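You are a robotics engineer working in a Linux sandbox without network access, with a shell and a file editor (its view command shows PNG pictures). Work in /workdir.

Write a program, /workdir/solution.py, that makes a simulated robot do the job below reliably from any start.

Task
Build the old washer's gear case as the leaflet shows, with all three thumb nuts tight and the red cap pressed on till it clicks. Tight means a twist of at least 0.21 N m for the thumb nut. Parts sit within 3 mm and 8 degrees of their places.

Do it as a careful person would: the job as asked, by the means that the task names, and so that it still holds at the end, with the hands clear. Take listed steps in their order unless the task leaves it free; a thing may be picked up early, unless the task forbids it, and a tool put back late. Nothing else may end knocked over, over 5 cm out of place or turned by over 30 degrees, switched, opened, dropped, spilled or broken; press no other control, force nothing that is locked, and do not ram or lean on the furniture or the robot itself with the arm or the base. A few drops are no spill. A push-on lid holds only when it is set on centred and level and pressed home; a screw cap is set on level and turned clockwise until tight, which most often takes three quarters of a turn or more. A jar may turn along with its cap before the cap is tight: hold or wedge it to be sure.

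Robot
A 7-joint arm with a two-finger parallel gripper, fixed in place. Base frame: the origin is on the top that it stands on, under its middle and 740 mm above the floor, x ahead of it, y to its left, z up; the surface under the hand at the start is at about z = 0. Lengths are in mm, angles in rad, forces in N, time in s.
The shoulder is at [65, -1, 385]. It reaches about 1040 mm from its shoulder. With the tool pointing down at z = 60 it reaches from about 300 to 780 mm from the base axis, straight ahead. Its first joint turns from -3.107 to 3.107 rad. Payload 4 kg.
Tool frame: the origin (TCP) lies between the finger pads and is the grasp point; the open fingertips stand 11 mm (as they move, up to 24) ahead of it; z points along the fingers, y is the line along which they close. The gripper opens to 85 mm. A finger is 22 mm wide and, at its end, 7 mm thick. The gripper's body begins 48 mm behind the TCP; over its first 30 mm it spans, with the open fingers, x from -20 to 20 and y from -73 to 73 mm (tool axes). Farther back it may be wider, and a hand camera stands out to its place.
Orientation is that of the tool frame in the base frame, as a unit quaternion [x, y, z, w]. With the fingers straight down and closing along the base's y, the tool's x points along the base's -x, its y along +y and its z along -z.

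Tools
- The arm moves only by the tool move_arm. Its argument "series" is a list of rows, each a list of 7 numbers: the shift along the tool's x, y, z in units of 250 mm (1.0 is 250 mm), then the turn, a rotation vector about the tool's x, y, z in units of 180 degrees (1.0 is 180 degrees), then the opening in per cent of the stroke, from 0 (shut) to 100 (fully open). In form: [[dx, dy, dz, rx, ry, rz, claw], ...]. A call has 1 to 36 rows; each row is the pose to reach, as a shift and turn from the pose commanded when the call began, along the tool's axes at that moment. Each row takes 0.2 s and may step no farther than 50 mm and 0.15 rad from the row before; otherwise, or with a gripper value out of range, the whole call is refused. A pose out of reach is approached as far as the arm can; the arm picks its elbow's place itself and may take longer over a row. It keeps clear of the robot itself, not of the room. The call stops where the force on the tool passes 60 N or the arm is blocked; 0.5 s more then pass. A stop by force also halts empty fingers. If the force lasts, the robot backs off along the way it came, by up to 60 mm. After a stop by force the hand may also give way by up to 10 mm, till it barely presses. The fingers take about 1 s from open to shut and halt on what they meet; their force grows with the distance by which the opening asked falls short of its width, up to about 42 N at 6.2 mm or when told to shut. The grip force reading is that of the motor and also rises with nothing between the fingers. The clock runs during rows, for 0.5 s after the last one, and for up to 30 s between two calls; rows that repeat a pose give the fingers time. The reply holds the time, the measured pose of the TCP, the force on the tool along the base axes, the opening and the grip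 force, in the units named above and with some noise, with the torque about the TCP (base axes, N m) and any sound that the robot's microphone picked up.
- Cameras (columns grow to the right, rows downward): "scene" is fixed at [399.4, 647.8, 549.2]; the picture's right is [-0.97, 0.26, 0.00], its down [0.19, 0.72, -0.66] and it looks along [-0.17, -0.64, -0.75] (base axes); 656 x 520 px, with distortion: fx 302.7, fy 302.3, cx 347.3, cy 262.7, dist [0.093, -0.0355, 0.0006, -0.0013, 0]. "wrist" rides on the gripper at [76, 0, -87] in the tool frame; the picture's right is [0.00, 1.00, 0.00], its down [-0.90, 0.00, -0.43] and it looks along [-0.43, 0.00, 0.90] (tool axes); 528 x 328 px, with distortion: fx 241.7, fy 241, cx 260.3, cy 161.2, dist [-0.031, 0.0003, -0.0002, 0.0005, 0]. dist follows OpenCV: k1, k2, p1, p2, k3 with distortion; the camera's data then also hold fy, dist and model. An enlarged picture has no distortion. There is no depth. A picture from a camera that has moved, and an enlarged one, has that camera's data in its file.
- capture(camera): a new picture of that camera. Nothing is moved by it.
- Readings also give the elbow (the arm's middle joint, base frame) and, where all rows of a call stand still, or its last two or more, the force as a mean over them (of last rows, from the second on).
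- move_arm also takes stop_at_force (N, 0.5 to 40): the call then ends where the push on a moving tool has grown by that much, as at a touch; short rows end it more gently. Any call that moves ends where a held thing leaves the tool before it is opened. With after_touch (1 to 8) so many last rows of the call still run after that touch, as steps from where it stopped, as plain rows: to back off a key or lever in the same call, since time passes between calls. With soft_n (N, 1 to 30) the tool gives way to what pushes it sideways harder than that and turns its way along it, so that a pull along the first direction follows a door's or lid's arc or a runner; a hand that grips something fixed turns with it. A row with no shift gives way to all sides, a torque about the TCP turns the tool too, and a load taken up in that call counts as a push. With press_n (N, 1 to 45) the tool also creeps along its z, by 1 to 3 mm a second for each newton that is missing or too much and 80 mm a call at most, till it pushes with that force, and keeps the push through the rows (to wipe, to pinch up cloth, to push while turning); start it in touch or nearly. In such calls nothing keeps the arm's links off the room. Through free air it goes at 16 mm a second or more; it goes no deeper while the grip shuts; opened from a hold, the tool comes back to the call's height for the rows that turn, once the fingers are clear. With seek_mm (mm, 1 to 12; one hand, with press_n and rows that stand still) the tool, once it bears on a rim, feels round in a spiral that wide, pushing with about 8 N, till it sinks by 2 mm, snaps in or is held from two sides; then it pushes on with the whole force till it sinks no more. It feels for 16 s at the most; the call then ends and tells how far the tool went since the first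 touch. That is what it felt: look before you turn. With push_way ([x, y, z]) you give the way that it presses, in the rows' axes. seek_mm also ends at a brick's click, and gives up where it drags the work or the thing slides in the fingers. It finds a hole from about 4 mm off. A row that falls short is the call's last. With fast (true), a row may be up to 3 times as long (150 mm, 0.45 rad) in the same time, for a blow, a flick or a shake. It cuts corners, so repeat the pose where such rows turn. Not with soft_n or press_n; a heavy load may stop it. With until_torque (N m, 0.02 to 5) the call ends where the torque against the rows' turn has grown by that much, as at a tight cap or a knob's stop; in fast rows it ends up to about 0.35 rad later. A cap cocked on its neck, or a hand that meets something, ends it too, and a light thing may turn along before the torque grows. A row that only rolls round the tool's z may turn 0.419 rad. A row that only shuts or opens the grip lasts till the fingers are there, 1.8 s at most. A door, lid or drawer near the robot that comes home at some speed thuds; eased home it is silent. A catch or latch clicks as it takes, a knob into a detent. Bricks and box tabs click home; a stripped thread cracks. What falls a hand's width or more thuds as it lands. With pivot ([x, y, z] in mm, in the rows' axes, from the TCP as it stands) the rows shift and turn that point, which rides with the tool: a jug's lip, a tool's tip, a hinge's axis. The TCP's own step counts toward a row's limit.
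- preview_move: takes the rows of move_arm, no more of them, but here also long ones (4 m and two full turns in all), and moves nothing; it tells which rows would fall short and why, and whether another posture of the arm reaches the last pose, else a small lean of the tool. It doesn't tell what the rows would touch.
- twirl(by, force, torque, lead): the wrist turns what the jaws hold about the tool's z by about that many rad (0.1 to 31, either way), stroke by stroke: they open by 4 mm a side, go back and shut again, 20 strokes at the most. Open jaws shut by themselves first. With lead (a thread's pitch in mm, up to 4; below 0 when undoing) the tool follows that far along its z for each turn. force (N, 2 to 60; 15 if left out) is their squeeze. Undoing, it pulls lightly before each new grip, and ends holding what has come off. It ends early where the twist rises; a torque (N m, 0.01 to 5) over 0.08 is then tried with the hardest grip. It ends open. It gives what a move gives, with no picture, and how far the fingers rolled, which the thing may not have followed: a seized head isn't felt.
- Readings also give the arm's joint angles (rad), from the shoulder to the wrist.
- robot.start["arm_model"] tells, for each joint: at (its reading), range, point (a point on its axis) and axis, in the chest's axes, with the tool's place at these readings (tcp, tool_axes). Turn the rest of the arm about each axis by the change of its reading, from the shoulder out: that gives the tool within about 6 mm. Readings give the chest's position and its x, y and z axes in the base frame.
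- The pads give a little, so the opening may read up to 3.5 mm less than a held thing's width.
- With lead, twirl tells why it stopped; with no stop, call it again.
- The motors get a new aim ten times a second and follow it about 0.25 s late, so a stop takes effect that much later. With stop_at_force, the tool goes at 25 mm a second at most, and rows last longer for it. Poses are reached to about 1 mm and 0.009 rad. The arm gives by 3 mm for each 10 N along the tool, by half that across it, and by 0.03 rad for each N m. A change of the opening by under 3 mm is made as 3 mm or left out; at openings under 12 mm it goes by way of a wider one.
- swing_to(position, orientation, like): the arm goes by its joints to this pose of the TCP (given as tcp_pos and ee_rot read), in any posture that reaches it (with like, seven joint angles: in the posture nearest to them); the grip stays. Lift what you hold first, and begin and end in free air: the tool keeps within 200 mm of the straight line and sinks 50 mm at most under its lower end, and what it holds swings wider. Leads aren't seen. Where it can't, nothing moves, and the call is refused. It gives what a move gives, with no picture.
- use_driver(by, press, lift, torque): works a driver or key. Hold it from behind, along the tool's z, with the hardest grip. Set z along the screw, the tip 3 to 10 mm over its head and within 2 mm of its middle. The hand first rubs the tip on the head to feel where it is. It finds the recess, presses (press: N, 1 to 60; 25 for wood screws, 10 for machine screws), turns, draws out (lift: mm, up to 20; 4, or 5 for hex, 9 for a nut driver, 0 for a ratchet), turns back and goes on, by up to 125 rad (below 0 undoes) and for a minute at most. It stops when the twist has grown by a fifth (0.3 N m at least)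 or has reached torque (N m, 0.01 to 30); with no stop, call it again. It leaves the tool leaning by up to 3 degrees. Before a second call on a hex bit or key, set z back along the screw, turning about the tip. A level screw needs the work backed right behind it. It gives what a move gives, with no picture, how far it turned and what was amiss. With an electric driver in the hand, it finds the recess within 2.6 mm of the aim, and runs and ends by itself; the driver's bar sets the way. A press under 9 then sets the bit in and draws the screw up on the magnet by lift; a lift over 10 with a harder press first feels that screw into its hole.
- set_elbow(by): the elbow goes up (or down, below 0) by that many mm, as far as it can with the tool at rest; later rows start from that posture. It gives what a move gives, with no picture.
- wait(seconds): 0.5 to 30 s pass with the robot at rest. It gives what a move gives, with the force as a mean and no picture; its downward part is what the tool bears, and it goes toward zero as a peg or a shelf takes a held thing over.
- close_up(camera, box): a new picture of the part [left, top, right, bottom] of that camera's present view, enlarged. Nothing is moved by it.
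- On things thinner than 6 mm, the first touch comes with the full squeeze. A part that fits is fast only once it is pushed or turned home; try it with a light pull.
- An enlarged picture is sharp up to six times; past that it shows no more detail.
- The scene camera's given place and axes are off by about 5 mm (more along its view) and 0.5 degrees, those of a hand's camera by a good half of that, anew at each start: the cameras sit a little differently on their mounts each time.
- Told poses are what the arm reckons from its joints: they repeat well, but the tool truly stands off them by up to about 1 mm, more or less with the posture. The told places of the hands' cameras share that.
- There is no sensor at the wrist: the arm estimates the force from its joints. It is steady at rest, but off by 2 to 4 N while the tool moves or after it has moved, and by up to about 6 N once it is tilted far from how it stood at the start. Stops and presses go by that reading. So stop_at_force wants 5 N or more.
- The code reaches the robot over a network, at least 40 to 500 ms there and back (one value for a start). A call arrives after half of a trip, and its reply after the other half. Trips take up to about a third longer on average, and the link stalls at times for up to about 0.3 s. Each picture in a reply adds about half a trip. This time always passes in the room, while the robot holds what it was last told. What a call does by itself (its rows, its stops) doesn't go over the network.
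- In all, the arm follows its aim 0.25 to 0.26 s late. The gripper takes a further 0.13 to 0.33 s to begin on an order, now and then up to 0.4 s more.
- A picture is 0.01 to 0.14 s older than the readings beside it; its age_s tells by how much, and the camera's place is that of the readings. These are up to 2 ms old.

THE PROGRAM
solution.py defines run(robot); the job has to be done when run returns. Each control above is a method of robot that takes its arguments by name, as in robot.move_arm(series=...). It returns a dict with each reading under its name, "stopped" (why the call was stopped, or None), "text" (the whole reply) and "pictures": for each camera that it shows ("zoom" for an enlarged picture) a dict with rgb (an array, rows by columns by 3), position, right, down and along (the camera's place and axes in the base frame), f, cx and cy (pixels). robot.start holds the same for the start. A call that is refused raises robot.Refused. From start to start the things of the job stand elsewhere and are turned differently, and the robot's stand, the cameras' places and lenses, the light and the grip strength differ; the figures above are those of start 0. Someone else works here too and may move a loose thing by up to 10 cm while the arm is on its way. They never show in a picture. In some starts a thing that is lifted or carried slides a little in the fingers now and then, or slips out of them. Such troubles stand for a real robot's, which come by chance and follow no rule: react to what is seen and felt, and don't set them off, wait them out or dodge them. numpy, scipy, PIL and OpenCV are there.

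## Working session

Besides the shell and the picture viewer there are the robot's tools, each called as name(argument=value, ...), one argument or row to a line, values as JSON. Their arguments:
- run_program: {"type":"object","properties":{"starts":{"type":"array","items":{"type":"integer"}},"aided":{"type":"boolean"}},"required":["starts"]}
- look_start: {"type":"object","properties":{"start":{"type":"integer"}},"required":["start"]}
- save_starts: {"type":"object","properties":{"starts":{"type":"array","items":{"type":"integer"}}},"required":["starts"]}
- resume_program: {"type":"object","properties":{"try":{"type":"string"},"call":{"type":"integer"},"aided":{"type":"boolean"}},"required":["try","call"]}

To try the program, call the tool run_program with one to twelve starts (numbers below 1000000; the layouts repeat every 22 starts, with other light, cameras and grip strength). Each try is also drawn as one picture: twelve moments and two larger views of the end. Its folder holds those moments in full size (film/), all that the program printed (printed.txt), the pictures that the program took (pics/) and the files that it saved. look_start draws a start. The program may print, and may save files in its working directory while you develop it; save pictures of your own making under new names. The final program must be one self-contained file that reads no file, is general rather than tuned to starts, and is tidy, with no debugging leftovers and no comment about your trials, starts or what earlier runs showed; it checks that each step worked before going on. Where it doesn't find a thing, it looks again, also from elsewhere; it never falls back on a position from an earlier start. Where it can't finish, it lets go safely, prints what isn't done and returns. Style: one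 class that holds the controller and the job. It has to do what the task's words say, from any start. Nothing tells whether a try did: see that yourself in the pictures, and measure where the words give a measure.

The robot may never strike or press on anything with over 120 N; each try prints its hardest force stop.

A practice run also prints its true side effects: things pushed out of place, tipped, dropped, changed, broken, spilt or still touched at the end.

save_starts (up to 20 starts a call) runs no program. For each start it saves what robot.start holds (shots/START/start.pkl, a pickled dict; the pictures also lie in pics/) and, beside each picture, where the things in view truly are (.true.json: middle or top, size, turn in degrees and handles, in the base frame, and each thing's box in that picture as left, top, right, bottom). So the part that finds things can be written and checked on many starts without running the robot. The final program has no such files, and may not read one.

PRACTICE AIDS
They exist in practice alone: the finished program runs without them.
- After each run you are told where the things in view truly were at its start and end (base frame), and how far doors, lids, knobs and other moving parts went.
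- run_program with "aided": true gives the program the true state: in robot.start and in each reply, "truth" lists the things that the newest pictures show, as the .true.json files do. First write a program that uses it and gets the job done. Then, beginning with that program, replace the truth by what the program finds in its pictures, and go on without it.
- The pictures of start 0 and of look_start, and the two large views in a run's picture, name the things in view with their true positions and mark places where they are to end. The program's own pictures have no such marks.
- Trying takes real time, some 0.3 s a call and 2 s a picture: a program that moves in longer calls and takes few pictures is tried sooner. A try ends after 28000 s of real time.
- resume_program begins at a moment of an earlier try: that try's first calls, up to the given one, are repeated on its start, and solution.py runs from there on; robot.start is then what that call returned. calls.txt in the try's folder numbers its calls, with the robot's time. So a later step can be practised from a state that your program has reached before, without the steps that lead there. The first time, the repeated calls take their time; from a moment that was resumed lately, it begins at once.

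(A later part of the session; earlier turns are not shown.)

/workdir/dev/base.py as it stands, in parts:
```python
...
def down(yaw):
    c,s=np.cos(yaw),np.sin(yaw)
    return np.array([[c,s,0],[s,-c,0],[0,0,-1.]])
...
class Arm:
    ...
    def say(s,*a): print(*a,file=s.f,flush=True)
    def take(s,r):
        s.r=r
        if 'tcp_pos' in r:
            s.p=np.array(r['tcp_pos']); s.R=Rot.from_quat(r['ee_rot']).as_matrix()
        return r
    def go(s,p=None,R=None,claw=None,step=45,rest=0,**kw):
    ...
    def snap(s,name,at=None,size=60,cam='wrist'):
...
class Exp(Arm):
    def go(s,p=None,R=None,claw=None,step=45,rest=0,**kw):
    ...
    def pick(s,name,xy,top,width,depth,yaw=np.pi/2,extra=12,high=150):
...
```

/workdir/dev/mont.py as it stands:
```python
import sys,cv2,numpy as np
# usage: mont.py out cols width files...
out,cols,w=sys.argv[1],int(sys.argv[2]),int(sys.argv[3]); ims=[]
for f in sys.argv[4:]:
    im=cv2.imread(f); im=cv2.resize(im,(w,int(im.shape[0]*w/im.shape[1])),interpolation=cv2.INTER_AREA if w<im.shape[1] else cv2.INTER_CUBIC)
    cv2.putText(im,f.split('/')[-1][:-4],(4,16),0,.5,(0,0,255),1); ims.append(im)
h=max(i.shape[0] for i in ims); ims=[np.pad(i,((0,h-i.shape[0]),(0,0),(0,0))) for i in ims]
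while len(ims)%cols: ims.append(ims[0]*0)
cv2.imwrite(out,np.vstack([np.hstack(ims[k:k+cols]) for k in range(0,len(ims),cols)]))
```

```bash
cd /workdir; for s in 1 2 3; do echo "#### $s"; grep -v snap runs/006_start$s/log.txt | grep -E "== put|bottom|stopped|press_n" | sed -E 's/T \[[^]]*\] //; s/the force on the tool changed by as much as was asked; the commanded pose now lies on the row.s line, as far along as the tool got/F/g; s/\["stopped.*//; s/\[.mean force[^]]*\].,//; s/, .stopped in.*//' | cut -c1-250 | tr '\n' '|' | sed 's/|   bottom/ bottom/g' | tr '|' '\n'; done; ls -la --time-style=full-iso runs/006_start*/{bearing1_pre,bush0_pre,planet0_pre,sun_pre,bearing2_pre,bearing2_done}.pkl | awk '{print $7,$9}' | cut -c1-8,19-
```

```text
#### 1
== put bearing1
15 [350.1 345.1  61.7] err [0.1 0.3 4.8] [ 0.     0.    -0.001] F [0.8, 2.0, -0.1] gap 26.0 24.7 stopped in row 8: F t 18.4 {'stop_at_force': 6} 
16 [350.2 345.4  66.5] err [ 1.1  0.9 -5.9] [-0.005  0.011 -0.007] F [-0.5, -0.8, 9.6] gap 26.0 24.7 None t 35.6 {'press_n': 10, 'seek_mm': 4}  'the tool went since the first touch: [1.3, 0.7, -5.7]'] bottom at 23.3 home 22
== put bush0 bottom at 21.9 home 22
== put bush1 bottom at 21.7 home 22
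== put bush2 bottom at 21.8 home 22
82 [650. 415. 160.] err [-0.4  0.4 -0.8] [-0.003  0.    -0.001] F [1.1, 0.2, -0.8] gap 6.4 0.0 stopped in row 3: the held thing left the tool; the commanded pose is now the measured one t 109.2  ['stopped in row 3: the held thing left the tool; the c
== put bush3
89 [350.  314.5  62.2] err [ 0.1  0.4 16.9] [-0.004  0.001 -0.001] F [0.6, 0.7, 1.4] gap 7.2 2.8 stopped in row 8: F t 117.7 {'stop_at_force': 10}  bottom at 37.4 home 22
== put planet0
106 [381.5 344.4  93.5] err [0.4 0.2 2.7] [ 0.001 -0.001 -0.001] F [1.4, -0.5, 0.4] gap 22.0 31.1 stopped in row 8: F t 134.2 {'stop_at_force': 6} 
107 [381.9 344.6  96.2] err [ -0.6  -0.6 -21.6] [ 0.003 -0.     0.   ] F [1.3, -0.4, 0.1] gap 22.0 31.0 stopped in row 3: it sank and bears again, or is held from two sides; the commanded pose is now the measured one t 138.4 {'press_n': 10, 'seek_mm' bottom at 32.1 home 32
== put planet1
125 [350.  376.3  92.5] err [0.  0.3 2.7] [0.    0.    0.003] F [1.3, -0.4, 0.5] gap 22.0 30.7 stopped in row 8: F t 158.3 {'stop_at_force': 6} 
126 [350.  376.6  95.2] err [  0.6  -0.7 -22. ] [0.03 0.01 0.  ] F [1.0, -0.5, 1.5] gap 22.0 30.5 stopped in row 3: it sank and bears again, or is held from two sides; the commanded pose is now the measured one t 165.5 {'press_n': 10, 'seek_mm': 4}   bottom at 31.9 home 32
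== put planet2
144 [318.5 345.1  92.7] err [0.1 0.5 2.6] [-0.    -0.003  0.001] F [1.0, 0.3, 0.7] gap 22.0 31.5 stopped in row 8: F t 183.6 {'stop_at_force': 6} 
145 [318.6 345.6  95.3] err [ -0.6   0.2 -20.9] [-0.008 -0.006  0.001] F [2.1, 0.0, -0.2] gap 22.0 31.4 stopped in row 3: it sank and bears again, or is held from two sides; the commanded pose is now the measured one t 188.8 {'press_n': 10, 'seek_mm' bottom at 32.7 home 32
== put planet3 bottom at 30.0 home 32
== put sun
181 [350.  344.6 121.9] err [ 0.1 -0.5  4.2] [0.001 0.004 0.   ] F [-0.2, 1.2, 0.8] gap 12.0 31.6 stopped in row 8: F t 231.2 {'stop_at_force': 6} 
182 [350.1 344.1 126.1] err [ 2.8 -2.1 -4.2] [ 0.008  0.    -0.003] F [-1.4, 4.4, 4.8] gap 12.0 32.0 None t 248.4 {'press_n': 10, 'seek_mm': 4}  'the tool went since the first touch: [2.6, -2.2, -4.2]']
183 [352.9 342.  111.4] err [ 0.   0.1 10.5] [ 0.01   0.007 -0.003] F [0.7, 1.0, 1.0] gap 12.0 32.2 stopped in row 4: F t 249.8 {'stop_at_force': 10}  bottom at 41.0 home 32
== put bearing2
200 [349.8 344.8 138.1] err [ 3.1  1.3 15.1] [ 0.005 -0.013 -0.001] F [1.1, -0.6, 0.9] gap 26.0 28.8 stopped in row 4: F t 265.9 {'stop_at_force': 6} 
201 [352.9 346.1 153.2] err [ 3.2 -2.6 -4. ] [ 0.004 -0.005  0.   ] F [1.1, 1.4, 6.8] gap 26.0 28.9 None t 283.1 {'press_n': 10, 'seek_mm': 4}  'the tool went since the first touch: [2.6, -3.3, -3.7]']
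202 [356.1 343.5  83.1] err [ 1.7  1.9 64.4] [ 0.014 -0.022  0.   ] F [0.6, 0.6, -2.0] gap 26.4 28.8 stopped in row 5: F t 284.7 {'stop_at_force': 10}  bottom at 119.4 home 48
#### 2
== put bearing1
15 [350.4 345.4  61.5] err [0.7 0.2 3. ] [ 0.003 -0.001  0.002] F [-2.5, 1.1, 0.5] gap 26.1 18.3 stopped in row 8: F t 19.9 {'stop_at_force': 6} 
16 [351.1 345.6  64.5] err [-0.6 -0.3 -5.2] [ 0.004 -0.     0.003] F [1.2, 0.3, 1.3] gap 26.1 18.2 stopped in row 3: it sank and bears again, or is held from two sides; the commanded pose is now the measured one t 30.4 {'press_n': 10, 'seek_mm': 4}  
17 [350.5 345.3  46. ] err [ 0.1  0.1 12.8] [ 0.007 -0.001  0.005] F [0.9, 1.3, -0.2] gap 26.1 18.0 stopped in row 4: F t 31.8 {'stop_at_force': 10}  bottom at 33.3 home 22
== put bush0 bottom at 22.0 home 22
== put bush1 bottom at 21.6 home 22
== put bush2 bottom at 21.7 home 22
== put bush3 bottom at 21.8 home 22
== put planet0 bottom at 32.1 home 32
== put planet1 bottom at 32.2 home 32
== put planet2 bottom at 31.8 home 32
== put planet3 bottom at 31.9 home 32
== put sun
178 [350.  344.9 122.2] err [ 0.1 -0.   5.6] [ 0.     0.003 -0.003] F [0.1, 0.5, 1.3] gap 11.9 20.1 stopped in row 8: F t 249.6 {'stop_at_force': 6} 
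179 [350.1 344.9 127.8] err [ 3.8 -2.3 -5.5] [0.006 0.003 0.004] F [-2.0, 2.5, 5.6] gap 11.9 20.0 None t 267.0 {'press_n': 10, 'seek_mm': 4}  'the tool went since the first touch: [3.5, -2.5, -5.6]']
180 [353.9 342.6 111.7] err [-0.2 -0.5 10.5] [0.007 0.01  0.003] F [-2.2, 1.4, 1.1] gap 11.9 19.7 stopped in row 4: F t 268.5 {'stop_at_force': 10}  bottom at 41.0 home 32
== put bearing2
197 [349.8 344.8 137.8] err [1.  0.1 4.1] [-0.001 -0.007 -0.001] F [-0.3, 1.1, 2.0] gap 26.1 17.5 stopped in row 8: F t 288.6 {'stop_at_force': 6} 
198 [350.8 344.9 141.9] err [-1.9 -2.6 -9.2] [ 0.005  0.004 -0.007] F [-0.5, 0.3, 9.8] gap 25.7 16.8 None t 305.9 {'press_n': 10, 'seek_mm': 4}  'the tool went since the first touch: [-2.1, -3.3, -8.9]']
199 [348.9 342.3  82.8] err [-0.2  1.6 36.1] [ 0.004 -0.009  0.   ] F [0.2, 0.5, 0.2] gap 24.8 17.5 stopped in row 9: F t 308.5 {'stop_at_force': 10}  bottom at 91.1 home 48
#### 3
== put bearing1
15 [349.9 344.9  62.1] err [0.7 0.  4.7] [-0.003  0.003  0.   ] F [-0.8, -0.6, 2.3] gap 26.0 38.1 stopped in row 8: F t 18.9 {'stop_at_force': 6} 
16 [350.6 344.9  66.8] err [-0.4 -0.9 -4.5] [ 0.025 -0.009  0.003] F [-0.7, -0.5, 0.7] gap 26.0 38.3 stopped in row 3: it sank and bears again, or is held from two sides; the commanded pose is now the measured one t 29.4 {'press_n': 10, 'seek_mm': 4}
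17 [350.2 344.   46.6] err [ 0.1  0.4 15.4] [ 0.017 -0.004  0.003] F [0.6, 1.4, -0.5] gap 26.0 38.8 stopped in row 4: F t 30.9 {'stop_at_force': 10}  bottom at 35.9 home 22
== put bush0 bottom at 21.9 home 22
== put bush1 bottom at 22.0 home 22
64 [595. 415. 160.] err [-0.3 -0.3  0.4] [0.001 0.001 0.   ] F [-1.7, 1.0, 0.8] gap 0.0 1.3 stopped in row 3: the held thing left the tool; the commanded pose is now the measured one t 89.2  ['stopped in row 3: the held thing left the tool; the comma
== put bush2
71 [318.5 345.9  63.3] err [0.1 0.2 7.5] [ 0.001  0.004 -0.003] F [-1.8, 1.2, 0.8] gap 8.1 3.7 stopped in row 11: F t 99.1 {'stop_at_force': 10}  bottom at 28.0 home 22
== put bush3 bottom at 21.9 home 22
== put planet0 bottom at 32.4 home 32
== put planet1
124 [350.  377.3  93.2] err [ 0.  -0.   2.7] [ 0.     0.003 -0.006] F [-1.5, -0.1, -0.3] gap 22.1 39.4 stopped in row 8: F t 166.5 {'stop_at_force': 6} 
125 [350.  377.3  95.9] err [  0.   -0.1 -21.8] [-0.007  0.001  0.   ] F [-2.0, -0.7, 1.5] gap 22.1 38.8 stopped in row 3: it sank and bears again, or is held from two sides; the commanded pose is now the measured one t 170.8 {'press_n': 10, 'seek_mm bottom at 31.8 home 32
== put planet2 bottom at 29.8 home 32
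== put planet3
161 [350.  313.4  92.7] err [0.9 0.7 4.1] [0.    0.003 0.003] F [-2.1, -0.2, 2.5] gap 21.6 37.5 stopped in row 8: F t 218.1 {'stop_at_force': 6} 
162 [350.9 314.1  96.8] err [ -0.1  -0.4 -17.1] [-0.003  0.003  0.   ] F [-1.1, -0.2, 2.2] gap 21.6 38.0 stopped in row 3: it sank and bears again, or is held from two sides; the commanded pose is now the measured one t 221.0 {'press_n': 10, 'seek_mm
163 [350.8 313.7  72.2] err [0.1 0.  7.3] [0.001 0.004 0.   ] F [0.1, -1.1, 2.1] gap 21.6 37.4 stopped in row 3: F t 222.4 {'stop_at_force': 10}  bottom at 37.8 home 32
== put sun
180 [350.  345.7 123.1] err [1.3 0.1 5.4] [0. 0. 0.] F [-0.9, -0.4, 0.8] gap 12.0 24.4 stopped in row 8: F t 243.0 {'stop_at_force': 6} 
181 [351.3 345.8 128.5] err [ 2.1 -3.4 -5.4] [ 0.008  0.006 -0.007] F [-2.7, 3.0, 5.7] gap 11.5 24.1 None t 260.3 {'press_n': 10, 'seek_mm': 4}  'the tool went since the first touch: [2.3, -3.4, -5.2]']
182 [353.4 342.4 112.6] err [-0.5 -0.9  9.8] [ 0.     0.006 -0.003] F [-2.6, 0.9, 0.3] gap 11.5 24.9 stopped in row 4: F t 261.8 {'stop_at_force': 10}  bottom at 40.3 home 32
== put bearing2
199 [350.  345.  138.6] err [ 0.6  0.2 15.9] [ 0.001 -0.002 -0.004] F [-0.7, -0.7, 3.0] gap 26.0 39.4 stopped in row 4: F t 281.2 {'stop_at_force': 6} 
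200 [350.6 345.2 154.5] err [-3.3 -3.4 -4.6] [ 0.005 -0.007  0.   ] F [-0.7, 0.1, 10.4] gap 26.0 39.3 None t 298.4 {'press_n': 10, 'seek_mm': 4}  'the tool went since the first touch: [-2.9, -3.4, -4.5]']
201 [347.3 341.8  83.6] err [ 0.1  1.5 60.9] [ 0.008 -0.01  -0.001] F [-2.1, -1.3, 1.7] gap 26.0 39.7 stopped in row 6: F t 300.2 {'stop_at_force': 10}  bottom at 115.9 home 48
03:20:32 runs/006_start0/bearing1_pre.pkl
03:48:19 runs/006_start0/bearing2_done.pkl
03:42:53 runs/006_start0/bearing2_pre.pkl
03:23:18 runs/006_start0/bush0_pre.pkl
03:29:47 runs/006_start0/planet0_pre.pkl
03:40:26 runs/006_start0/sun_pre.pkl
03:20:29 runs/006_start1/bearing1_pre.pkl
03:52:28 runs/006_start1/bearing2_done.pkl
03:44:40 runs/006_start1/bearing2_pre.pkl
03:24:06 runs/006_start1/bush0_pre.pkl
03:28:54 runs/006_start1/planet0_pre.pkl
03:38:08 runs/006_start1/sun_pre.pkl
03:20:27 runs/006_start2/bearing1_pre.pkl
03:53:10 runs/006_start2/bearing2_done.pkl
03:45:13 runs/006_start2/bearing2_pre.pkl
03:22:41 runs/006_start2/bush0_pre.pkl
03:28:56 runs/006_start2/planet0_pre.pkl
03:37:41 runs/006_start2/sun_pre.pkl
03:20:29 runs/006_start3/bearing1_pre.pkl
03:52:31 runs/006_start3/bearing2_done.pkl
03:44:37 runs/006_start3/bearing2_pre.pkl
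03:23:40 runs/006_start3/bush0_pre.pkl
03:29:21 runs/006_start3/planet0_pre.pkl
03:38:34 runs/006_start3/sun_pre.pkl
```

```bash
cd /workdir; cat > dev/topng.py <<'E'
import pickle,glob,cv2,sys
for d in sys.argv[1:]:
  for f in glob.glob(d+'/*.pkl'):
    p=pickle.load(open(f,'rb'))
    if isinstance(p,dict) and 'rgb' in p: cv2.imwrite(f[:-4]+'.png',p['rgb'][:,:,::-1])
E
python3 dev/topng.py runs/006_start*; cd runs; python3 ../dev/mont.py /tmp/a.png 4 440 006_start0/bearing1_{held,over,sover,done}.png 006_start1/bearing1_{held,over,sover,done}.png 006_start2/bearing2_{held,over,sover,sin}.png 006_start0/planet3_{held,over,sover,sin}.png
```

```text
(no output)
```

View /tmp/a.png

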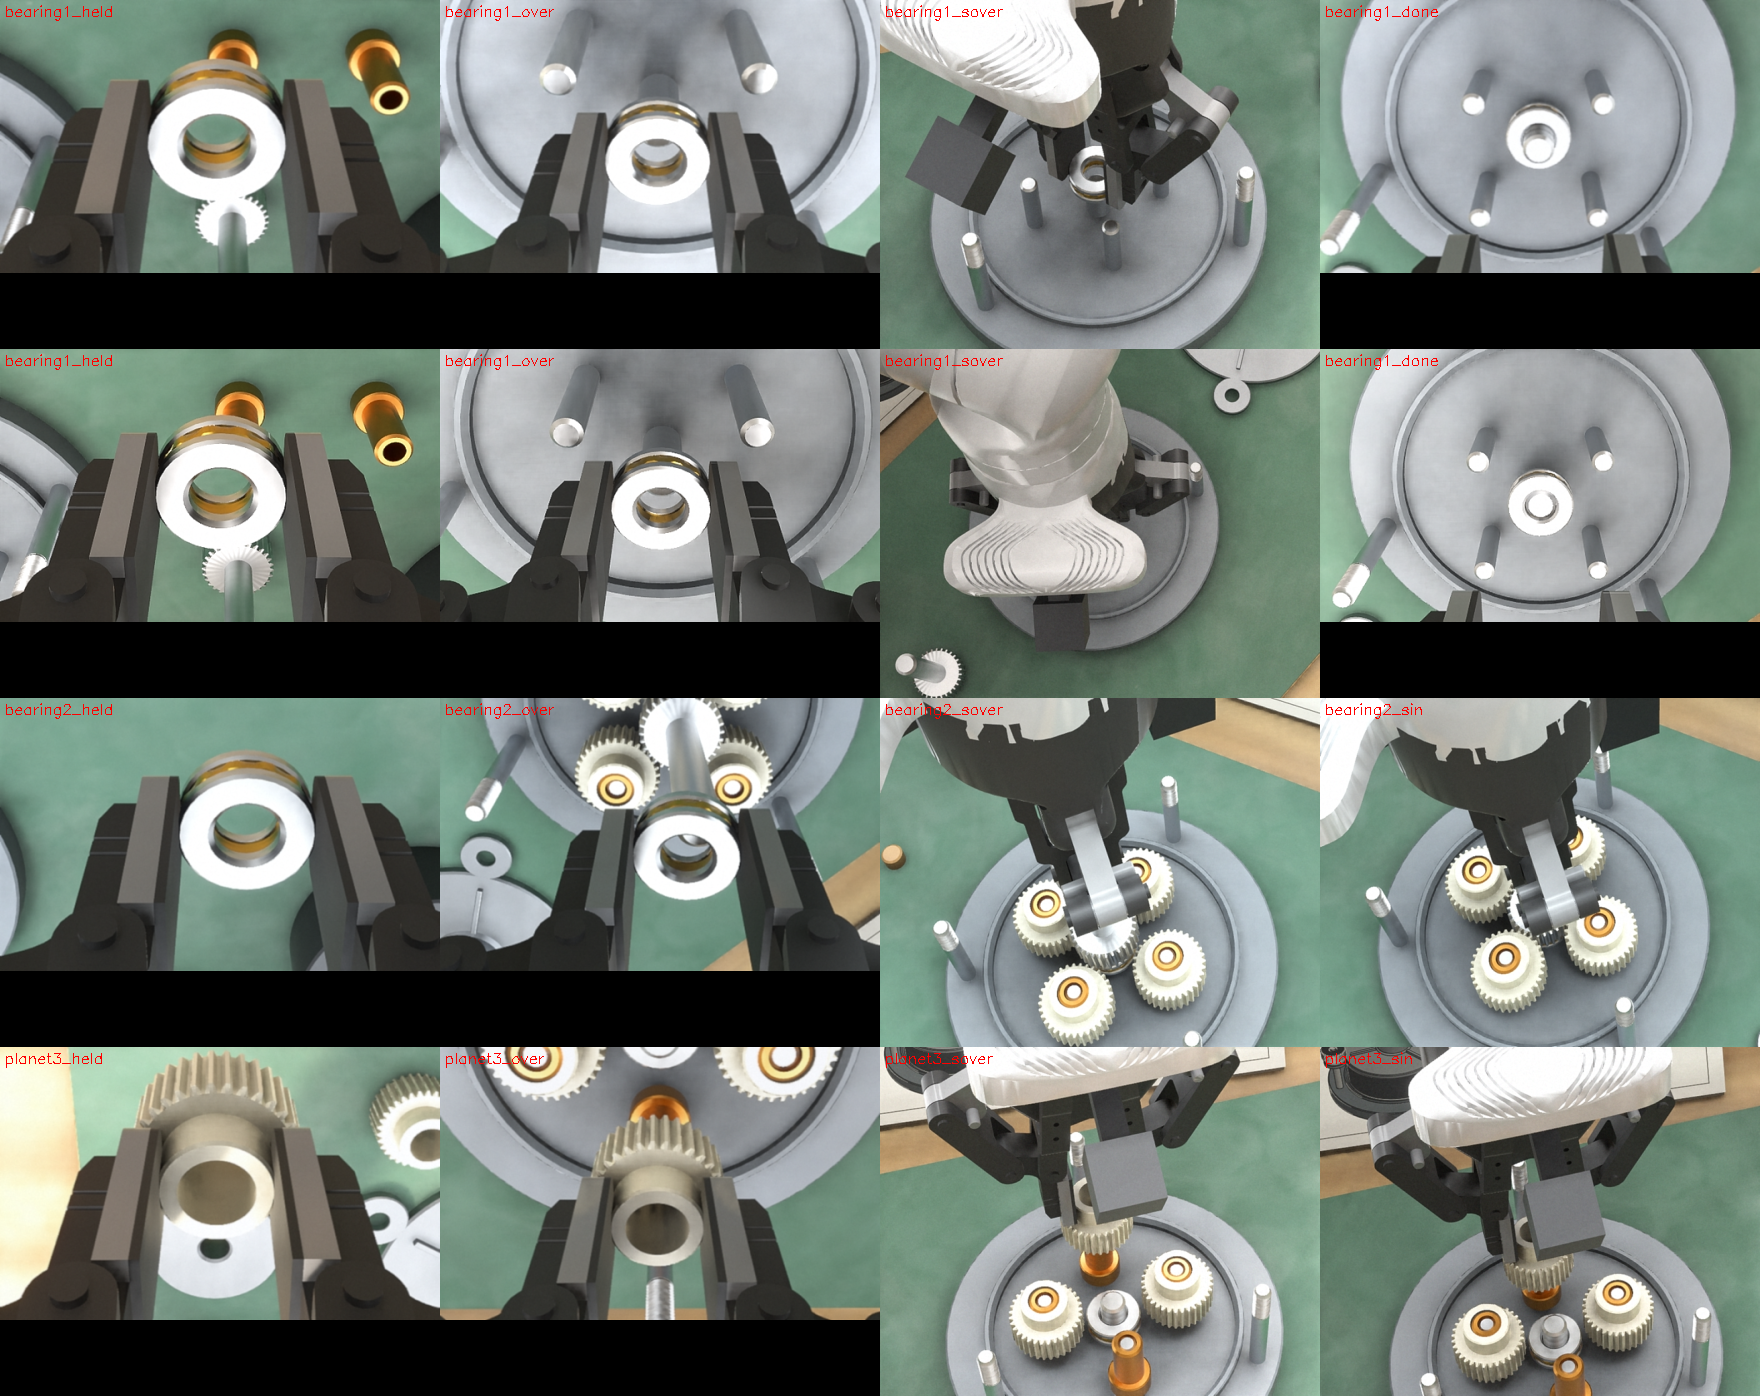

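```bash
cd /workdir; cat > solution.py <<'E'
import sys,os
sys.path.insert(0,'/workdir/dev')
from base import *
def run(robot):
    st=int(os.getcwd().split('start')[-1])
    a=Exp(robot); a.scene=robot.start['pictures']['scene']
    B=np.array([350,345.]); P=np.pi
    a.go([420,420,260],down(P/2))
    a.pick('bearing1',(478,472),25,26,8,high=120)
    R=down(P/4); at=lambda z:np.array([*B,z+10])-R@a.held
    a.go([*at(0)[:2],120],R); a.go(at(46),R,rest=1); a.snap('over',[*B,56],45)
    last={0:21,1:21,2:21,3:21,4:39,6:37,7:34,8:30}[st]
    for z in (43,41,39,37,34,30,26,23,21):
        if z<last: break
        r=a.robot.move_arm(series=[[0,0,float((a.cp[2]-at(z)[2])*k/2/250),0,0,0,a.claw] for k in (1,2)]); a.take(r); a.cp[2]=at(z)[2]
        a.say('z',z,'bottom',round((a.p+a.R@a.held)[2]-10,1),'xy',((a.p+a.R@a.held)[:2]-B).round(1),'F',r['force'],r['ft_torque'],r['finger_force'],r['stopped'])
        if z in(37,30,21): a.snap(f'in{z}',a.p+a.R@a.held,45)
    a.go(claw=32/.85); a.snap('rel',a.p+a.R@a.held,45)
    a.go([*a.cp[:2],90]); a.snap('done',[*B,35],55)
E
```

```text
(no output)
```

run_program(
  starts=[0,1,2,3,4,6,7,8],
)

```text
start 0: the program ran to its end; ended at 32 s after 28 calls; force stops 0; side effects: none; picture: runs/007_start0/film.png
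truly, at the start (base frame, mm): thrust bearing middle [478.0, 472.0, 20.0], turned -180.0 degrees; thrust bearing middle [528.0, 472.0, 20.0], turned -180.0 degrees; flanged bush middle [485.0, 415.0, 26.0], turned -180.0 degrees; planet gear middle [215.0, 465.0, 21.0], turned -180.0 degrees; flanged bush middle [540.0, 415.0, 26.0], turned -180.0 degrees; planet gear middle [153.0, 465.0, 21.0], turned -180.0 degrees; flanged bush middle [595.0, 415.0, 26.0], turned -180.0 degrees; planet gear middle [91.0, 465.0, 21.0], turned -180.0 degrees; flanged bush middle [650.0, 415.0, 26.0], turned -180.0 degrees; planet gear middle [29.0, 465.0, 21.0], turned -180.0 degrees; sun gear shaft middle [485.0, 340.0, 51.0], turned -180.0 degrees; ring gear middle [615.0, 298.0, 27.0], turned -180.0 degrees; gear case cover middle [160.0, 303.0, 19.0], turned 180.0 degrees; shaft seal middle [25.0, 270.0, 20.0], turned -180.0 degrees; belt pulley middle [28.0, 345.0, 16.0], turned -180.0 degrees; thumb nut middle [585.0, 472.0, 16.0], turned -180.0 degrees
truly, at the end (base frame, mm): thrust bearing middle [380.0, 378.0, 27.0], turned 122.0 degrees; thrust bearing middle [528.0, 472.0, 20.0], turned -180.0 degrees; flanged bush middle [485.0, 415.0, 26.0], turned 180.0 degrees; planet gear middle [215.0, 465.0, 21.0], turned 180.0 degrees; flanged bush middle [540.0, 415.0, 26.0], turned 180.0 degrees; planet gear middle [153.0, 465.0, 21.0], turned 180.0 degrees; flanged bush middle [595.0, 415.0, 26.0], turned 180.0 degrees; planet gear middle [91.0, 465.0, 21.0], turned 180.0 degrees; flanged bush middle [650.0, 415.0, 26.0], turned 180.0 degrees; planet gear middle [29.0, 465.0, 21.0], turned 180.0 degrees; sun gear shaft middle [485.0, 340.0, 51.0], turned 180.0 degrees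; ring gear middle [615.0, 298.0, 27.0], turned 180.0 degrees; gear case cover middle [160.0, 303.0, 19.0], turned 180.0 degrees; shaft seal middle [25.0, 270.0, 20.0], turned 180.0 degrees; belt pulley middle [28.0, 345.0, 16.0], turned 180.0 degrees; thumb nut middle [585.0, 472.0, 16.0], turned 180.0 degrees

start 1: the program ran to its end; ended at 27 s after 28 calls; force stops 0; side effects: none; picture: runs/007_start1/film.png
truly, at the start (base frame, mm): thrust bearing middle [478.0, 472.0, 20.0], turned -180.0 degrees; thrust bearing middle [528.0, 472.0, 20.0], turned -180.0 degrees; flanged bush middle [485.0, 415.0, 26.0], turned -180.0 degrees; planet gear middle [215.0, 465.0, 21.0], turned -180.0 degrees; flanged bush middle [540.0, 415.0, 26.0], turned -180.0 degrees; planet gear middle [153.0, 465.0, 21.0], turned -180.0 degrees; flanged bush middle [595.0, 415.0, 26.0], turned -180.0 degrees; planet gear middle [91.0, 465.0, 21.0], turned -180.0 degrees; flanged bush middle [650.0, 415.0, 26.0], turned -180.0 degrees; planet gear middle [29.0, 465.0, 21.0], turned -180.0 degrees; sun gear shaft middle [485.0, 340.0, 51.0], turned -180.0 degrees; ring gear middle [615.0, 298.0, 27.0], turned -180.0 degrees; gear case cover middle [160.0, 303.0, 19.0], turned 180.0 degrees; shaft seal middle [25.0, 270.0, 20.0], turned -180.0 degrees; belt pulley middle [28.0, 345.0, 16.0], turned -180.0 degrees; thumb nut middle [585.0, 472.0, 16.0], turned -180.0 degrees
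truly, at the end (base frame, mm): thrust bearing middle [350.0, 345.0, 42.0], turned 135.0 degrees; thrust bearing middle [528.0, 472.0, 20.0], turned -180.0 degrees; flanged bush middle [485.0, 415.0, 26.0], turned 180.0 degrees; planet gear middle [215.0, 465.0, 21.0], turned 180.0 degrees; flanged bush middle [540.0, 415.0, 26.0], turned 180.0 degrees; planet gear middle [153.0, 465.0, 21.0], turned -180.0 degrees; flanged bush middle [595.0, 415.0, 26.0], turned 180.0 degrees; planet gear middle [91.0, 465.0, 21.0], turned -180.0 degrees; flanged bush middle [650.0, 415.0, 26.0], turned 180.0 degrees; planet gear middle [29.0, 465.0, 21.0], turned -180.0 degrees; sun gear shaft middle [485.0, 340.0, 51.0], turned 180.0 degrees; ring gear middle [615.0, 298.0, 27.0], turned 180.0 degrees; gear case cover middle [160.0, 303.0, 19.0], turned 180.0 degrees; shaft seal middle [25.0, 270.0, 20.0], turned -180.0 degrees; belt pulley middle [28.0, 345.0, 16.0], turned 180.0 degrees; thumb nut middle [585.0, 472.0, 16.0], turned 180.0 degrees

start 2: the program ran to its end; ended at 31 s after 28 calls; force stops 0; side effects: none; picture: runs/007_start2/film.png
truly, at the start (base frame, mm): thrust bearing middle [478.0, 472.0, 20.0], turned -180.0 degrees; thrust bearing middle [528.0, 472.0, 20.0], turned -180.0 degrees; flanged bush middle [485.0, 415.0, 26.0], turned -180.0 degrees; planet gear middle [215.0, 465.0, 21.0], turned -180.0 degrees; flanged bush middle [540.0, 415.0, 26.0], turned -180.0 degrees; planet gear middle [153.0, 465.0, 21.0], turned -180.0 degrees; flanged bush middle [595.0, 415.0, 26.0], turned -180.0 degrees; planet gear middle [91.0, 465.0, 21.0], turned -180.0 degrees; flanged bush middle [650.0, 415.0, 26.0], turned -180.0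 degrees; planet gear middle [29.0, 465.0, 21.0], turned -180.0 degrees; sun gear shaft middle [485.0, 340.0, 51.0], turned -180.0 degrees; ring gear middle [615.0, 298.0, 27.0], turned -180.0 degrees; gear case cover middle [160.0, 303.0, 19.0], turned 180.0 degrees; shaft seal middle [25.0, 270.0, 20.0], turned -180.0 degrees; belt pulley middle [28.0, 345.0, 16.0], turned -180.0 degrees; thumb nut middle [585.0, 472.0, 16.0], turned -180.0 degrees
truly, at the end (base frame, mm): thrust bearing middle [350.0, 345.0, 42.0], turned 135.0 degrees; thrust bearing middle [528.0, 472.0, 20.0], turned -180.0 degrees; flanged bush middle [485.0, 415.0, 26.0], turned -180.0 degrees; planet gear middle [215.0, 465.0, 21.0], turned -180.0 degrees; flanged bush middle [540.0, 415.0, 26.0], turned -180.0 degrees; planet gear middle [153.0, 465.0, 21.0], turned -180.0 degrees; flanged bush middle [595.0, 415.0, 26.0], turned -180.0 degrees; planet gear middle [91.0, 465.0, 21.0], turned -180.0 degrees; flanged bush middle [650.0, 415.0, 26.0], turned -180.0 degrees; planet gear middle [29.0, 465.0, 21.0], turned -180.0 degrees; sun gear shaft middle [485.0, 340.0, 51.0], turned -180.0 degrees; ring gear middle [615.0, 298.0, 27.0], turned -180.0 degrees; gear case cover middle [160.0, 303.0, 19.0], turned -180.0 degrees; shaft seal middle [25.0, 270.0, 20.0], turned -180.0 degrees; belt pulley middle [28.0, 345.0, 16.0], turned -180.0 degrees; thumb nut middle [585.0, 472.0, 16.0], turned -180.0 degrees

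start 3: the program ran to its end; ended at 31 s after 28 calls; force stops 0; side effects: none; picture: runs/007_start3/film.png
truly, at the start (base frame, mm): thrust bearing middle [478.0, 472.0, 20.0], turned -180.0 degrees; thrust bearing middle [528.0, 472.0, 20.0], turned -180.0 degrees; flanged bush middle [485.0, 415.0, 26.0], turned -180.0 degrees; planet gear middle [215.0, 465.0, 21.0], turned -180.0 degrees; flanged bush middle [540.0, 415.0, 26.0], turned -180.0 degrees; planet gear middle [153.0, 465.0, 21.0], turned -180.0 degrees; flanged bush middle [595.0, 415.0, 26.0], turned -180.0 degrees; planet gear middle [91.0, 465.0, 21.0], turned -180.0 degrees; flanged bush middle [650.0, 415.0, 26.0], turned -180.0 degrees; planet gear middle [29.0, 465.0, 21.0], turned -180.0 degrees; sun gear shaft middle [485.0, 340.0, 51.0], turned -180.0 degrees; ring gear middle [615.0, 298.0, 27.0], turned -180.0 degrees; gear case cover middle [160.0, 303.0, 19.0], turned 180.0 degrees; shaft seal middle [25.0, 270.0, 20.0], turned -180.0 degrees; belt pulley middle [28.0, 345.0, 16.0], turned -180.0 degrees; thumb nut middle [585.0, 472.0, 16.0], turned -180.0 degrees
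truly, at the end (base frame, mm): thrust bearing middle [350.0, 345.0, 33.0], turned 135.0 degrees; thrust bearing middle [528.0, 472.0, 20.0], turned -180.0 degrees; flanged bush middle [485.0, 415.0, 26.0], turned 180.0 degrees; planet gear middle [215.0, 465.0, 21.0], turned 180.0 degrees; flanged bush middle [540.0, 415.0, 26.0], turned 180.0 degrees; planet gear middle [153.0, 465.0, 21.0], turned 180.0 degrees; flanged bush middle [595.0, 415.0, 26.0], turned 180.0 degrees; planet gear middle [91.0, 465.0, 21.0], turned 180.0 degrees; flanged bush middle [650.0, 415.0, 26.0], turned 180.0 degrees; planet gear middle [29.0, 465.0, 21.0], turned 180.0 degrees; sun gear shaft middle [485.0, 340.0, 51.0], turned 180.0 degrees; ring gear middle [615.0, 298.0, 27.0], turned 180.0 degrees; gear case cover middle [160.0, 303.0, 19.0], turned 180.0 degrees; shaft seal middle [25.0, 270.0, 20.0], turned 180.0 degrees; belt pulley middle [28.0, 345.0, 16.0], turned 180.0 degrees; thumb nut middle [585.0, 472.0, 16.0], turned 180.0 degrees

start 4: the program ran to its end; ended at 24 s after 19 calls; force stops 0; side effects: none; picture: runs/007_start4/film.png
truly, at the start (base frame, mm): thrust bearing middle [478.0, 472.0, 20.0], turned -180.0 degrees; thrust bearing middle [528.0, 472.0, 20.0], turned -180.0 degrees; flanged bush middle [485.0, 415.0, 26.0], turned -180.0 degrees; planet gear middle [215.0, 465.0, 21.0], turned -180.0 degrees; flanged bush middle [540.0, 415.0, 26.0], turned -180.0 degrees; planet gear middle [153.0, 465.0, 21.0], turned -180.0 degrees; flanged bush middle [595.0, 415.0, 26.0], turned -180.0 degrees; planet gear middle [91.0, 465.0, 21.0], turned -180.0 degrees; flanged bush middle [650.0, 415.0, 26.0], turned -180.0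 degrees; planet gear middle [29.0, 465.0, 21.0], turned -180.0 degrees; sun gear shaft middle [485.0, 340.0, 51.0], turned -180.0 degrees; ring gear middle [615.0, 298.0, 27.0], turned -180.0 degrees; gear case cover middle [160.0, 303.0, 19.0], turned 180.0 degrees; shaft seal middle [25.0, 270.0, 20.0], turned -180.0 degrees; belt pulley middle [28.0, 345.0, 16.0], turned -180.0 degrees; thumb nut middle [585.0, 472.0, 16.0], turned -180.0 degrees
truly, at the end (base frame, mm): thrust bearing middle [350.0, 345.0, 46.0], turned 135.0 degrees; thrust bearing middle [528.0, 472.0, 20.0], turned -180.0 degrees; flanged bush middle [485.0, 415.0, 26.0], turned -180.0 degrees; planet gear middle [215.0, 465.0, 21.0], turned -180.0 degrees; flanged bush middle [540.0, 415.0, 26.0], turned -180.0 degrees; planet gear middle [153.0, 465.0, 21.0], turned -180.0 degrees; flanged bush middle [595.0, 415.0, 26.0], turned -180.0 degrees; planet gear middle [91.0, 465.0, 21.0], turned -180.0 degrees; flanged bush middle [650.0, 415.0, 26.0], turned -180.0 degrees; planet gear middle [29.0, 465.0, 21.0], turned -180.0 degrees; sun gear shaft middle [485.0, 340.0, 51.0], turned -180.0 degrees; ring gear middle [615.0, 298.0, 27.0], turned -180.0 degrees; gear case cover middle [160.0, 303.0, 19.0], turned -180.0 degrees; shaft seal middle [25.0, 270.0, 20.0], turned -180.0 degrees; belt pulley middle [28.0, 345.0, 16.0], turned -180.0 degrees; thumb nut middle [585.0, 472.0, 16.0], turned -180.0 degrees

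start 6: the program ran to its end; ended at 25 s after 21 calls; force stops 0; side effects: none; picture: runs/007_start6/film.png
truly, at the start (base frame, mm): thrust bearing middle [478.0, 472.0, 20.0], turned -180.0 degrees; thrust bearing middle [528.0, 472.0, 20.0], turned -180.0 degrees; flanged bush middle [485.0, 415.0, 26.0], turned -180.0 degrees; planet gear middle [215.0, 465.0, 21.0], turned -180.0 degrees; flanged bush middle [540.0, 415.0, 26.0], turned -180.0 degrees; planet gear middle [153.0, 465.0, 21.0], turned -180.0 degrees; flanged bush middle [595.0, 415.0, 26.0], turned -180.0 degrees; planet gear middle [91.0, 465.0, 21.0], turned -180.0 degrees; flanged bush middle [650.0, 415.0, 26.0], turned -180.0 degrees; planet gear middle [29.0, 465.0, 21.0], turned -180.0 degrees; sun gear shaft middle [485.0, 340.0, 51.0], turned -180.0 degrees; ring gear middle [615.0, 298.0, 27.0], turned -180.0 degrees; gear case cover middle [160.0, 303.0, 19.0], turned 180.0 degrees; shaft seal middle [25.0, 270.0, 20.0], turned -180.0 degrees; belt pulley middle [28.0, 345.0, 16.0], turned -180.0 degrees; thumb nut middle [585.0, 472.0, 16.0], turned -180.0 degrees
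truly, at the end (base frame, mm): thrust bearing middle [350.0, 345.0, 46.0], turned 135.0 degrees; thrust bearing middle [528.0, 472.0, 20.0], turned -180.0 degrees; flanged bush middle [485.0, 415.0, 26.0], turned 180.0 degrees; planet gear middle [215.0, 465.0, 21.0], turned 180.0 degrees; flanged bush middle [540.0, 415.0, 26.0], turned 180.0 degrees; planet gear middle [153.0, 465.0, 21.0], turned 180.0 degrees; flanged bush middle [595.0, 415.0, 26.0], turned 180.0 degrees; planet gear middle [91.0, 465.0, 21.0], turned 180.0 degrees; flanged bush middle [650.0, 415.0, 26.0], turned 180.0 degrees; planet gear middle [29.0, 465.0, 21.0], turned 180.0 degrees; sun gear shaft middle [485.0, 340.0, 51.0], turned 180.0 degrees; ring gear middle [615.0, 298.0, 27.0], turned 180.0 degrees; gear case cover middle [160.0, 303.0, 19.0], turned 180.0 degrees; shaft seal middle [25.0, 270.0, 20.0], turned -180.0 degrees; belt pulley middle [28.0, 345.0, 16.0], turned 180.0 degrees; thumb nut middle [585.0, 472.0, 16.0], turned 180.0 degrees

start 7: the program ran to its end; ended at 28 s after 22 calls; force stops 0; side effects: none; picture: runs/007_start7/film.png
truly, at the start (base frame, mm): thrust bearing middle [478.0, 472.0, 20.0], turned -180.0 degrees; thrust bearing middle [528.0, 472.0, 20.0], turned -180.0 degrees; flanged bush middle [485.0, 415.0, 26.0], turned -180.0 degrees; planet gear middle [215.0, 465.0, 21.0], turned -180.0 degrees; flanged bush middle [540.0, 415.0, 26.0], turned -180.0 degrees; planet gear middle [153.0, 465.0, 21.0], turned -180.0 degrees; flanged bush middle [595.0, 415.0, 26.0], turned -180.0 degrees; planet gear middle [91.0, 465.0, 21.0], turned -180.0 degrees; flanged bush middle [650.0, 415.0, 26.0], turned -180.0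 degrees; planet gear middle [29.0, 465.0, 21.0], turned -180.0 degrees; sun gear shaft middle [485.0, 340.0, 51.0], turned -180.0 degrees; ring gear middle [615.0, 298.0, 27.0], turned -180.0 degrees; gear case cover middle [160.0, 303.0, 19.0], turned 180.0 degrees; shaft seal middle [25.0, 270.0, 20.0], turned -180.0 degrees; belt pulley middle [28.0, 345.0, 16.0], turned -180.0 degrees; thumb nut middle [585.0, 472.0, 16.0], turned -180.0 degrees
truly, at the end (base frame, mm): thrust bearing middle [351.0, 345.0, 46.0], turned 135.0 degrees; thrust bearing middle [528.0, 472.0, 20.0], turned -180.0 degrees; flanged bush middle [485.0, 415.0, 26.0], turned -180.0 degrees; planet gear middle [215.0, 465.0, 21.0], turned -180.0 degrees; flanged bush middle [540.0, 415.0, 26.0], turned -180.0 degrees; planet gear middle [153.0, 465.0, 21.0], turned -180.0 degrees; flanged bush middle [595.0, 415.0, 26.0], turned -180.0 degrees; planet gear middle [91.0, 465.0, 21.0], turned -180.0 degrees; flanged bush middle [650.0, 415.0, 26.0], turned -180.0 degrees; planet gear middle [29.0, 465.0, 21.0], turned -180.0 degrees; sun gear shaft middle [485.0, 340.0, 51.0], turned -180.0 degrees; ring gear middle [615.0, 298.0, 27.0], turned -180.0 degrees; gear case cover middle [160.0, 303.0, 19.0], turned -180.0 degrees; shaft seal middle [25.0, 270.0, 20.0], turned -180.0 degrees; belt pulley middle [28.0, 345.0, 16.0], turned -180.0 degrees; thumb nut middle [585.0, 472.0, 16.0], turned -180.0 degrees

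start 8: the program ran to its end; ended at 29 s after 24 calls; force stops 0; side effects: none; picture: runs/007_start8/film.png
truly, at the start (base frame, mm): thrust bearing middle [478.0, 472.0, 20.0], turned -180.0 degrees; thrust bearing middle [528.0, 472.0, 20.0], turned -180.0 degrees; flanged bush middle [485.0, 415.0, 26.0], turned -180.0 degrees; planet gear middle [215.0, 465.0, 21.0], turned -180.0 degrees; flanged bush middle [540.0, 415.0, 26.0], turned -180.0 degrees; planet gear middle [153.0, 465.0, 21.0], turned -180.0 degrees; flanged bush middle [595.0, 415.0, 26.0], turned -180.0 degrees; planet gear middle [91.0, 465.0, 21.0], turned -180.0 degrees; flanged bush middle [650.0, 415.0, 26.0], turned -180.0 degrees; planet gear middle [29.0, 465.0, 21.0], turned -180.0 degrees; sun gear shaft middle [485.0, 340.0, 51.0], turned -180.0 degrees; ring gear middle [615.0, 298.0, 27.0], turned -180.0 degrees; gear case cover middle [160.0, 303.0, 19.0], turned 180.0 degrees; shaft seal middle [25.0, 270.0, 20.0], turned -180.0 degrees; belt pulley middle [28.0, 345.0, 16.0], turned -180.0 degrees; thumb nut middle [585.0, 472.0, 16.0], turned -180.0 degrees
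truly, at the end (base frame, mm): thrust bearing middle [350.0, 345.0, 44.0], turned 135.0 degrees; thrust bearing middle [528.0, 472.0, 20.0], turned -180.0 degrees; flanged bush middle [485.0, 415.0, 26.0], turned -180.0 degrees; planet gear middle [215.0, 465.0, 21.0], turned -180.0 degrees; flanged bush middle [540.0, 415.0, 26.0], turned -180.0 degrees; planet gear middle [153.0, 465.0, 21.0], turned -180.0 degrees; flanged bush middle [595.0, 415.0, 26.0], turned -180.0 degrees; planet gear middle [91.0, 465.0, 21.0], turned -180.0 degrees; flanged bush middle [650.0, 415.0, 26.0], turned -180.0 degrees; planet gear middle [29.0, 465.0, 21.0], turned -180.0 degrees; sun gear shaft middle [485.0, 340.0, 51.0], turned -180.0 degrees; ring gear middle [615.0, 298.0, 27.0], turned -180.0 degrees; gear case cover middle [160.0, 303.0, 19.0], turned -180.0 degrees; shaft seal middle [25.0, 270.0, 20.0], turned -180.0 degrees; belt pulley middle [28.0, 345.0, 16.0], turned -180.0 degrees; thumb nut middle [585.0, 472.0, 16.0], turned -180.0 degrees
```

```bash
cd /workdir; for s in 0 1 2 3 4 6 7 8; do echo "## $s"; grep '^z' runs/007_start$s/log.txt; done; python3 dev/topng.py runs/007_start*; cd runs;  python3 ../dev/mont.py /tmp/a.png 5 350 007_start{0,1,2,3}/{over,in37,in30,in21,done}.png 007_start{4,6,7,8}/done.png
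```

```text
## 0
z 43 bottom 42.7 xy [0.1 0.2] F [0.4, -0.4, 1.6] [-0.03, -0.16, 0.19] 0.1 None
z 41 bottom 40.6 xy [0.1 0. ] F [0.5, 0.3, 1.1] [-0.06, -0.15, 0.2] 0.0 None
z 39 bottom 38.6 xy [ 0.  -0.2] F [0.2, 0.1, 1.6] [0.03, -0.24, 0.17] 0.0 None
z 37 bottom 36.7 xy [-0.1 -0.3] F [-0.6, 0.9, 1.4] [-0.06, -0.27, 0.15] 0.1 None
z 34 bottom 34.4 xy [0.1 0.3] F [0.3, 0.4, 0.8] [-0.02, -0.21, 0.03] 0.0 None
z 30 bottom 30.4 xy [-0.3  0.1] F [-0.6, -1.1, 0.6] [0.07, -0.35, 0.2] 0.2 None
z 26 bottom 25.5 xy [-0.3  0.1] F [-0.1, 0.4, 0.8] [0.06, -0.25, 0.24] 0.0 None
z 23 bottom 23.4 xy [-0.1  0.2] F [-0.4, 0.4, 1.6] [-0.06, -0.25, 0.11] 0.0 None
z 21 bottom 20.8 xy [-0.2  0.1] F [-0.4, 0.2, 2.6] [0.0, -0.17, 0.12] 0.0 None
## 1
z 43 bottom 42.7 xy [ 0.  -0.2] F [-0.4, 0.1, -2.3] [-0.04, 0.05, 0.13] 24.7 None
z 41 bottom 41.5 xy [-0.1  0.5] F [-0.7, -0.6, -1.9] [0.08, 0.02, 0.11] 24.8 None
z 39 bottom 40.7 xy [-0.2  0.5] F [-1.4, -1.5, 3.1] [0.04, 0.05, 0.17] 24.8 None
z 37 bottom 40.7 xy [-0.2  0.5] F [-2.3, -2.3, 7.9] [0.0, 0.07, 0.18] 24.7 None
z 34 bottom 37.9 xy [0.3 0.1] F [-1.6, -2.3, 7.9] [-0.03, 0.07, 0.23] 25.0 None
z 30 bottom 36.4 xy [0.7 0.3] F [-2.4, -3.7, 13.6] [-0.04, 0.12, 0.1] 25.6 None
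z 26 bottom 33.1 xy [1.  0.9] F [-1.3, -4.4, 14.2] [0.15, 0.31, 0.11] 24.7 None
z 23 bottom 30.2 xy [1.4 1.3] F [-1.1, -4.7, 13.9] [0.29, 0.23, 0.13] 24.3 None
z 21 bottom 28.6 xy [1.5 1.4] F [-0.4, -3.5, 14.9] [0.25, 0.14, 0.06] 23.8 None
## 2
z 43 bottom 43.3 xy [ 0.2 -0.2] F [-0.3, 1.4, 0.9] [-0.21, 0.03, 0.05] 18.5 None
z 41 bottom 40.8 xy [0.7 0.1] F [-1.5, 1.3, 1.3] [-0.17, -0.11, 0.08] 18.2 None
z 39 bottom 40.6 xy [0.7 0.1] F [-2.1, 0.6, 4.9] [-0.19, -0.09, 0.09] 18.1 None
z 37 bottom 39.3 xy [0.9 0.4] F [-1.9, 1.1, 5.2] [-0.26, -0.04, 0.15] 18.5 None
z 34 bottom 38.3 xy [0.7 0.5] F [-3.0, 0.1, 10.6] [-0.34, -0.09, 0.11] 18.5 None
z 30 bottom 35.1 xy [1.2 0.9] F [-2.0, -1.9, 11.3] [-0.18, 0.09, 0.04] 18.5 None
z 26 bottom 31.4 xy [1.7 1.1] F [-1.2, -2.3, 11.3] [0.08, -0.16, -0.01] 17.5 None
z 23 bottom 28.6 xy [1.8 1.5] F [-0.3, 0.2, 12.3] [-0.03, -0.06, 0.02] 17.7 None
z 21 bottom 27.0 xy [2.1 1.6] F [-0.7, -0.3, 11.9] [0.03, -0.06, 0.02] 17.3 None
## 3
z 43 bottom 42.9 xy [ 0.2 -0.2] F [-0.3, 1.2, 0.3] [-0.13, -0.16, 0.0] 38.3 None
z 41 bottom 40.7 xy [ 0.1 -0. ] F [-0.7, 1.2, 1.1] [-0.36, -0.1, -0.01] 38.1 None
z 39 bottom 40.6 xy [0.1 0.1] F [-1.0, 0.2, 4.5] [-0.37, -0.08, 0.0] 38.3 None
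z 37 bottom 38.8 xy [0.4 0.2] F [-1.2, 0.4, 4.9] [-0.39, -0.21, -0.05] 38.9 None
z 34 bottom 38.2 xy [0.4 0.2] F [-2.1, -0.7, 10.3] [-0.44, -0.15, -0.03] 39.2 None
z 30 bottom 36.2 xy [0.4 0.1] F [-3.8, -2.5, 14.9] [-0.36, -0.27, -0.07] 38.0 None
z 26 bottom 32.9 xy [0.3 0.2] F [-4.0, -2.6, 14.9] [-0.14, -0.1, 0.27] 39.2 None
z 23 bottom 29.5 xy [0.4 0.1] F [-3.5, -2.7, 15.3] [-0.25, -0.19, 0.02] 38.5 None
z 21 bottom 28.0 xy [0.4 0.3] F [-3.6, -2.8, 15.8] [-0.27, -0.12, -0.03] 39.0 None
## 4
z 43 bottom 43.2 xy [-0.1  0.5] F [-2.8, -0.1, 3.6] [0.06, -0.28, 0.04] 32.1 None
z 41 bottom 40.7 xy [0.3 0.4] F [-2.9, 0.8, 3.5] [-0.05, -0.32, 0.05] 31.5 None
z 39 bottom 40.6 xy [0.3 0.4] F [-3.6, -0.2, 7.6] [-0.07, -0.29, 0.02] 31.9 None
## 6
z 43 bottom 42.8 xy [0.  0.4] F [-2.4, 1.2, 0.8] [-0.19, -0.67, -0.03] 24.5 None
z 41 bottom 41.1 xy [0.1 0.3] F [-2.3, 0.9, 1.5] [-0.17, -0.61, -0.01] 25.4 None
z 39 bottom 40.4 xy [-0.2  0.4] F [-2.0, 0.3, 3.9] [-0.25, -0.48, 0.04] 24.7 None
z 37 bottom 40.4 xy [-0.2  0.4] F [-2.9, -0.7, 8.2] [-0.28, -0.47, 0.04] 24.9 None
## 7
z 43 bottom 43.2 xy [0.8 0.8] F [0.0, -1.0, -0.8] [0.2, 0.03, 0.06] 29.8 None
z 41 bottom 40.7 xy [0.2 0.2] F [-0.1, -1.5, 0.2] [0.2, 0.14, 0.1] 30.5 None
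z 39 bottom 40.7 xy [0.2 0.2] F [-0.7, -2.3, 4.1] [0.15, 0.17, 0.1] 29.7 None
z 37 bottom 40.7 xy [0.3 0.2] F [-1.4, -3.2, 8.3] [0.13, 0.18, 0.11] 29.9 None
z 34 bottom 40.3 xy [0.4 0.3] F [-2.2, -4.3, 12.6] [0.1, 0.19, 0.08] 30.7 None
## 8
z 43 bottom 43.3 xy [0.1 0.5] F [-0.2, -1.3, -0.4] [0.24, -0.11, 0.03] 25.8 None
z 41 bottom 41.0 xy [-0.2  0.3] F [0.1, -0.8, 0.0] [0.2, -0.02, 0.0] 26.4 None
z 39 bottom 41.0 xy [-0.2  0.3] F [-0.9, -1.8, 4.3] [0.18, -0.03, -0.01] 26.5 None
z 37 bottom 41.0 xy [-0.2  0.3] F [-1.6, -3.0, 8.9] [0.17, -0.01, -0.01] 27.0 None
z 34 bottom 38.1 xy [0.5 0.6] F [-1.1, -3.8, 10.0] [0.28, 0.0, 0.08] 26.9 None
z 30 bottom 37.2 xy [0.8 0.7] F [-1.2, -4.7, 14.1] [0.2, -0.03, 0.02] 26.5 None
```

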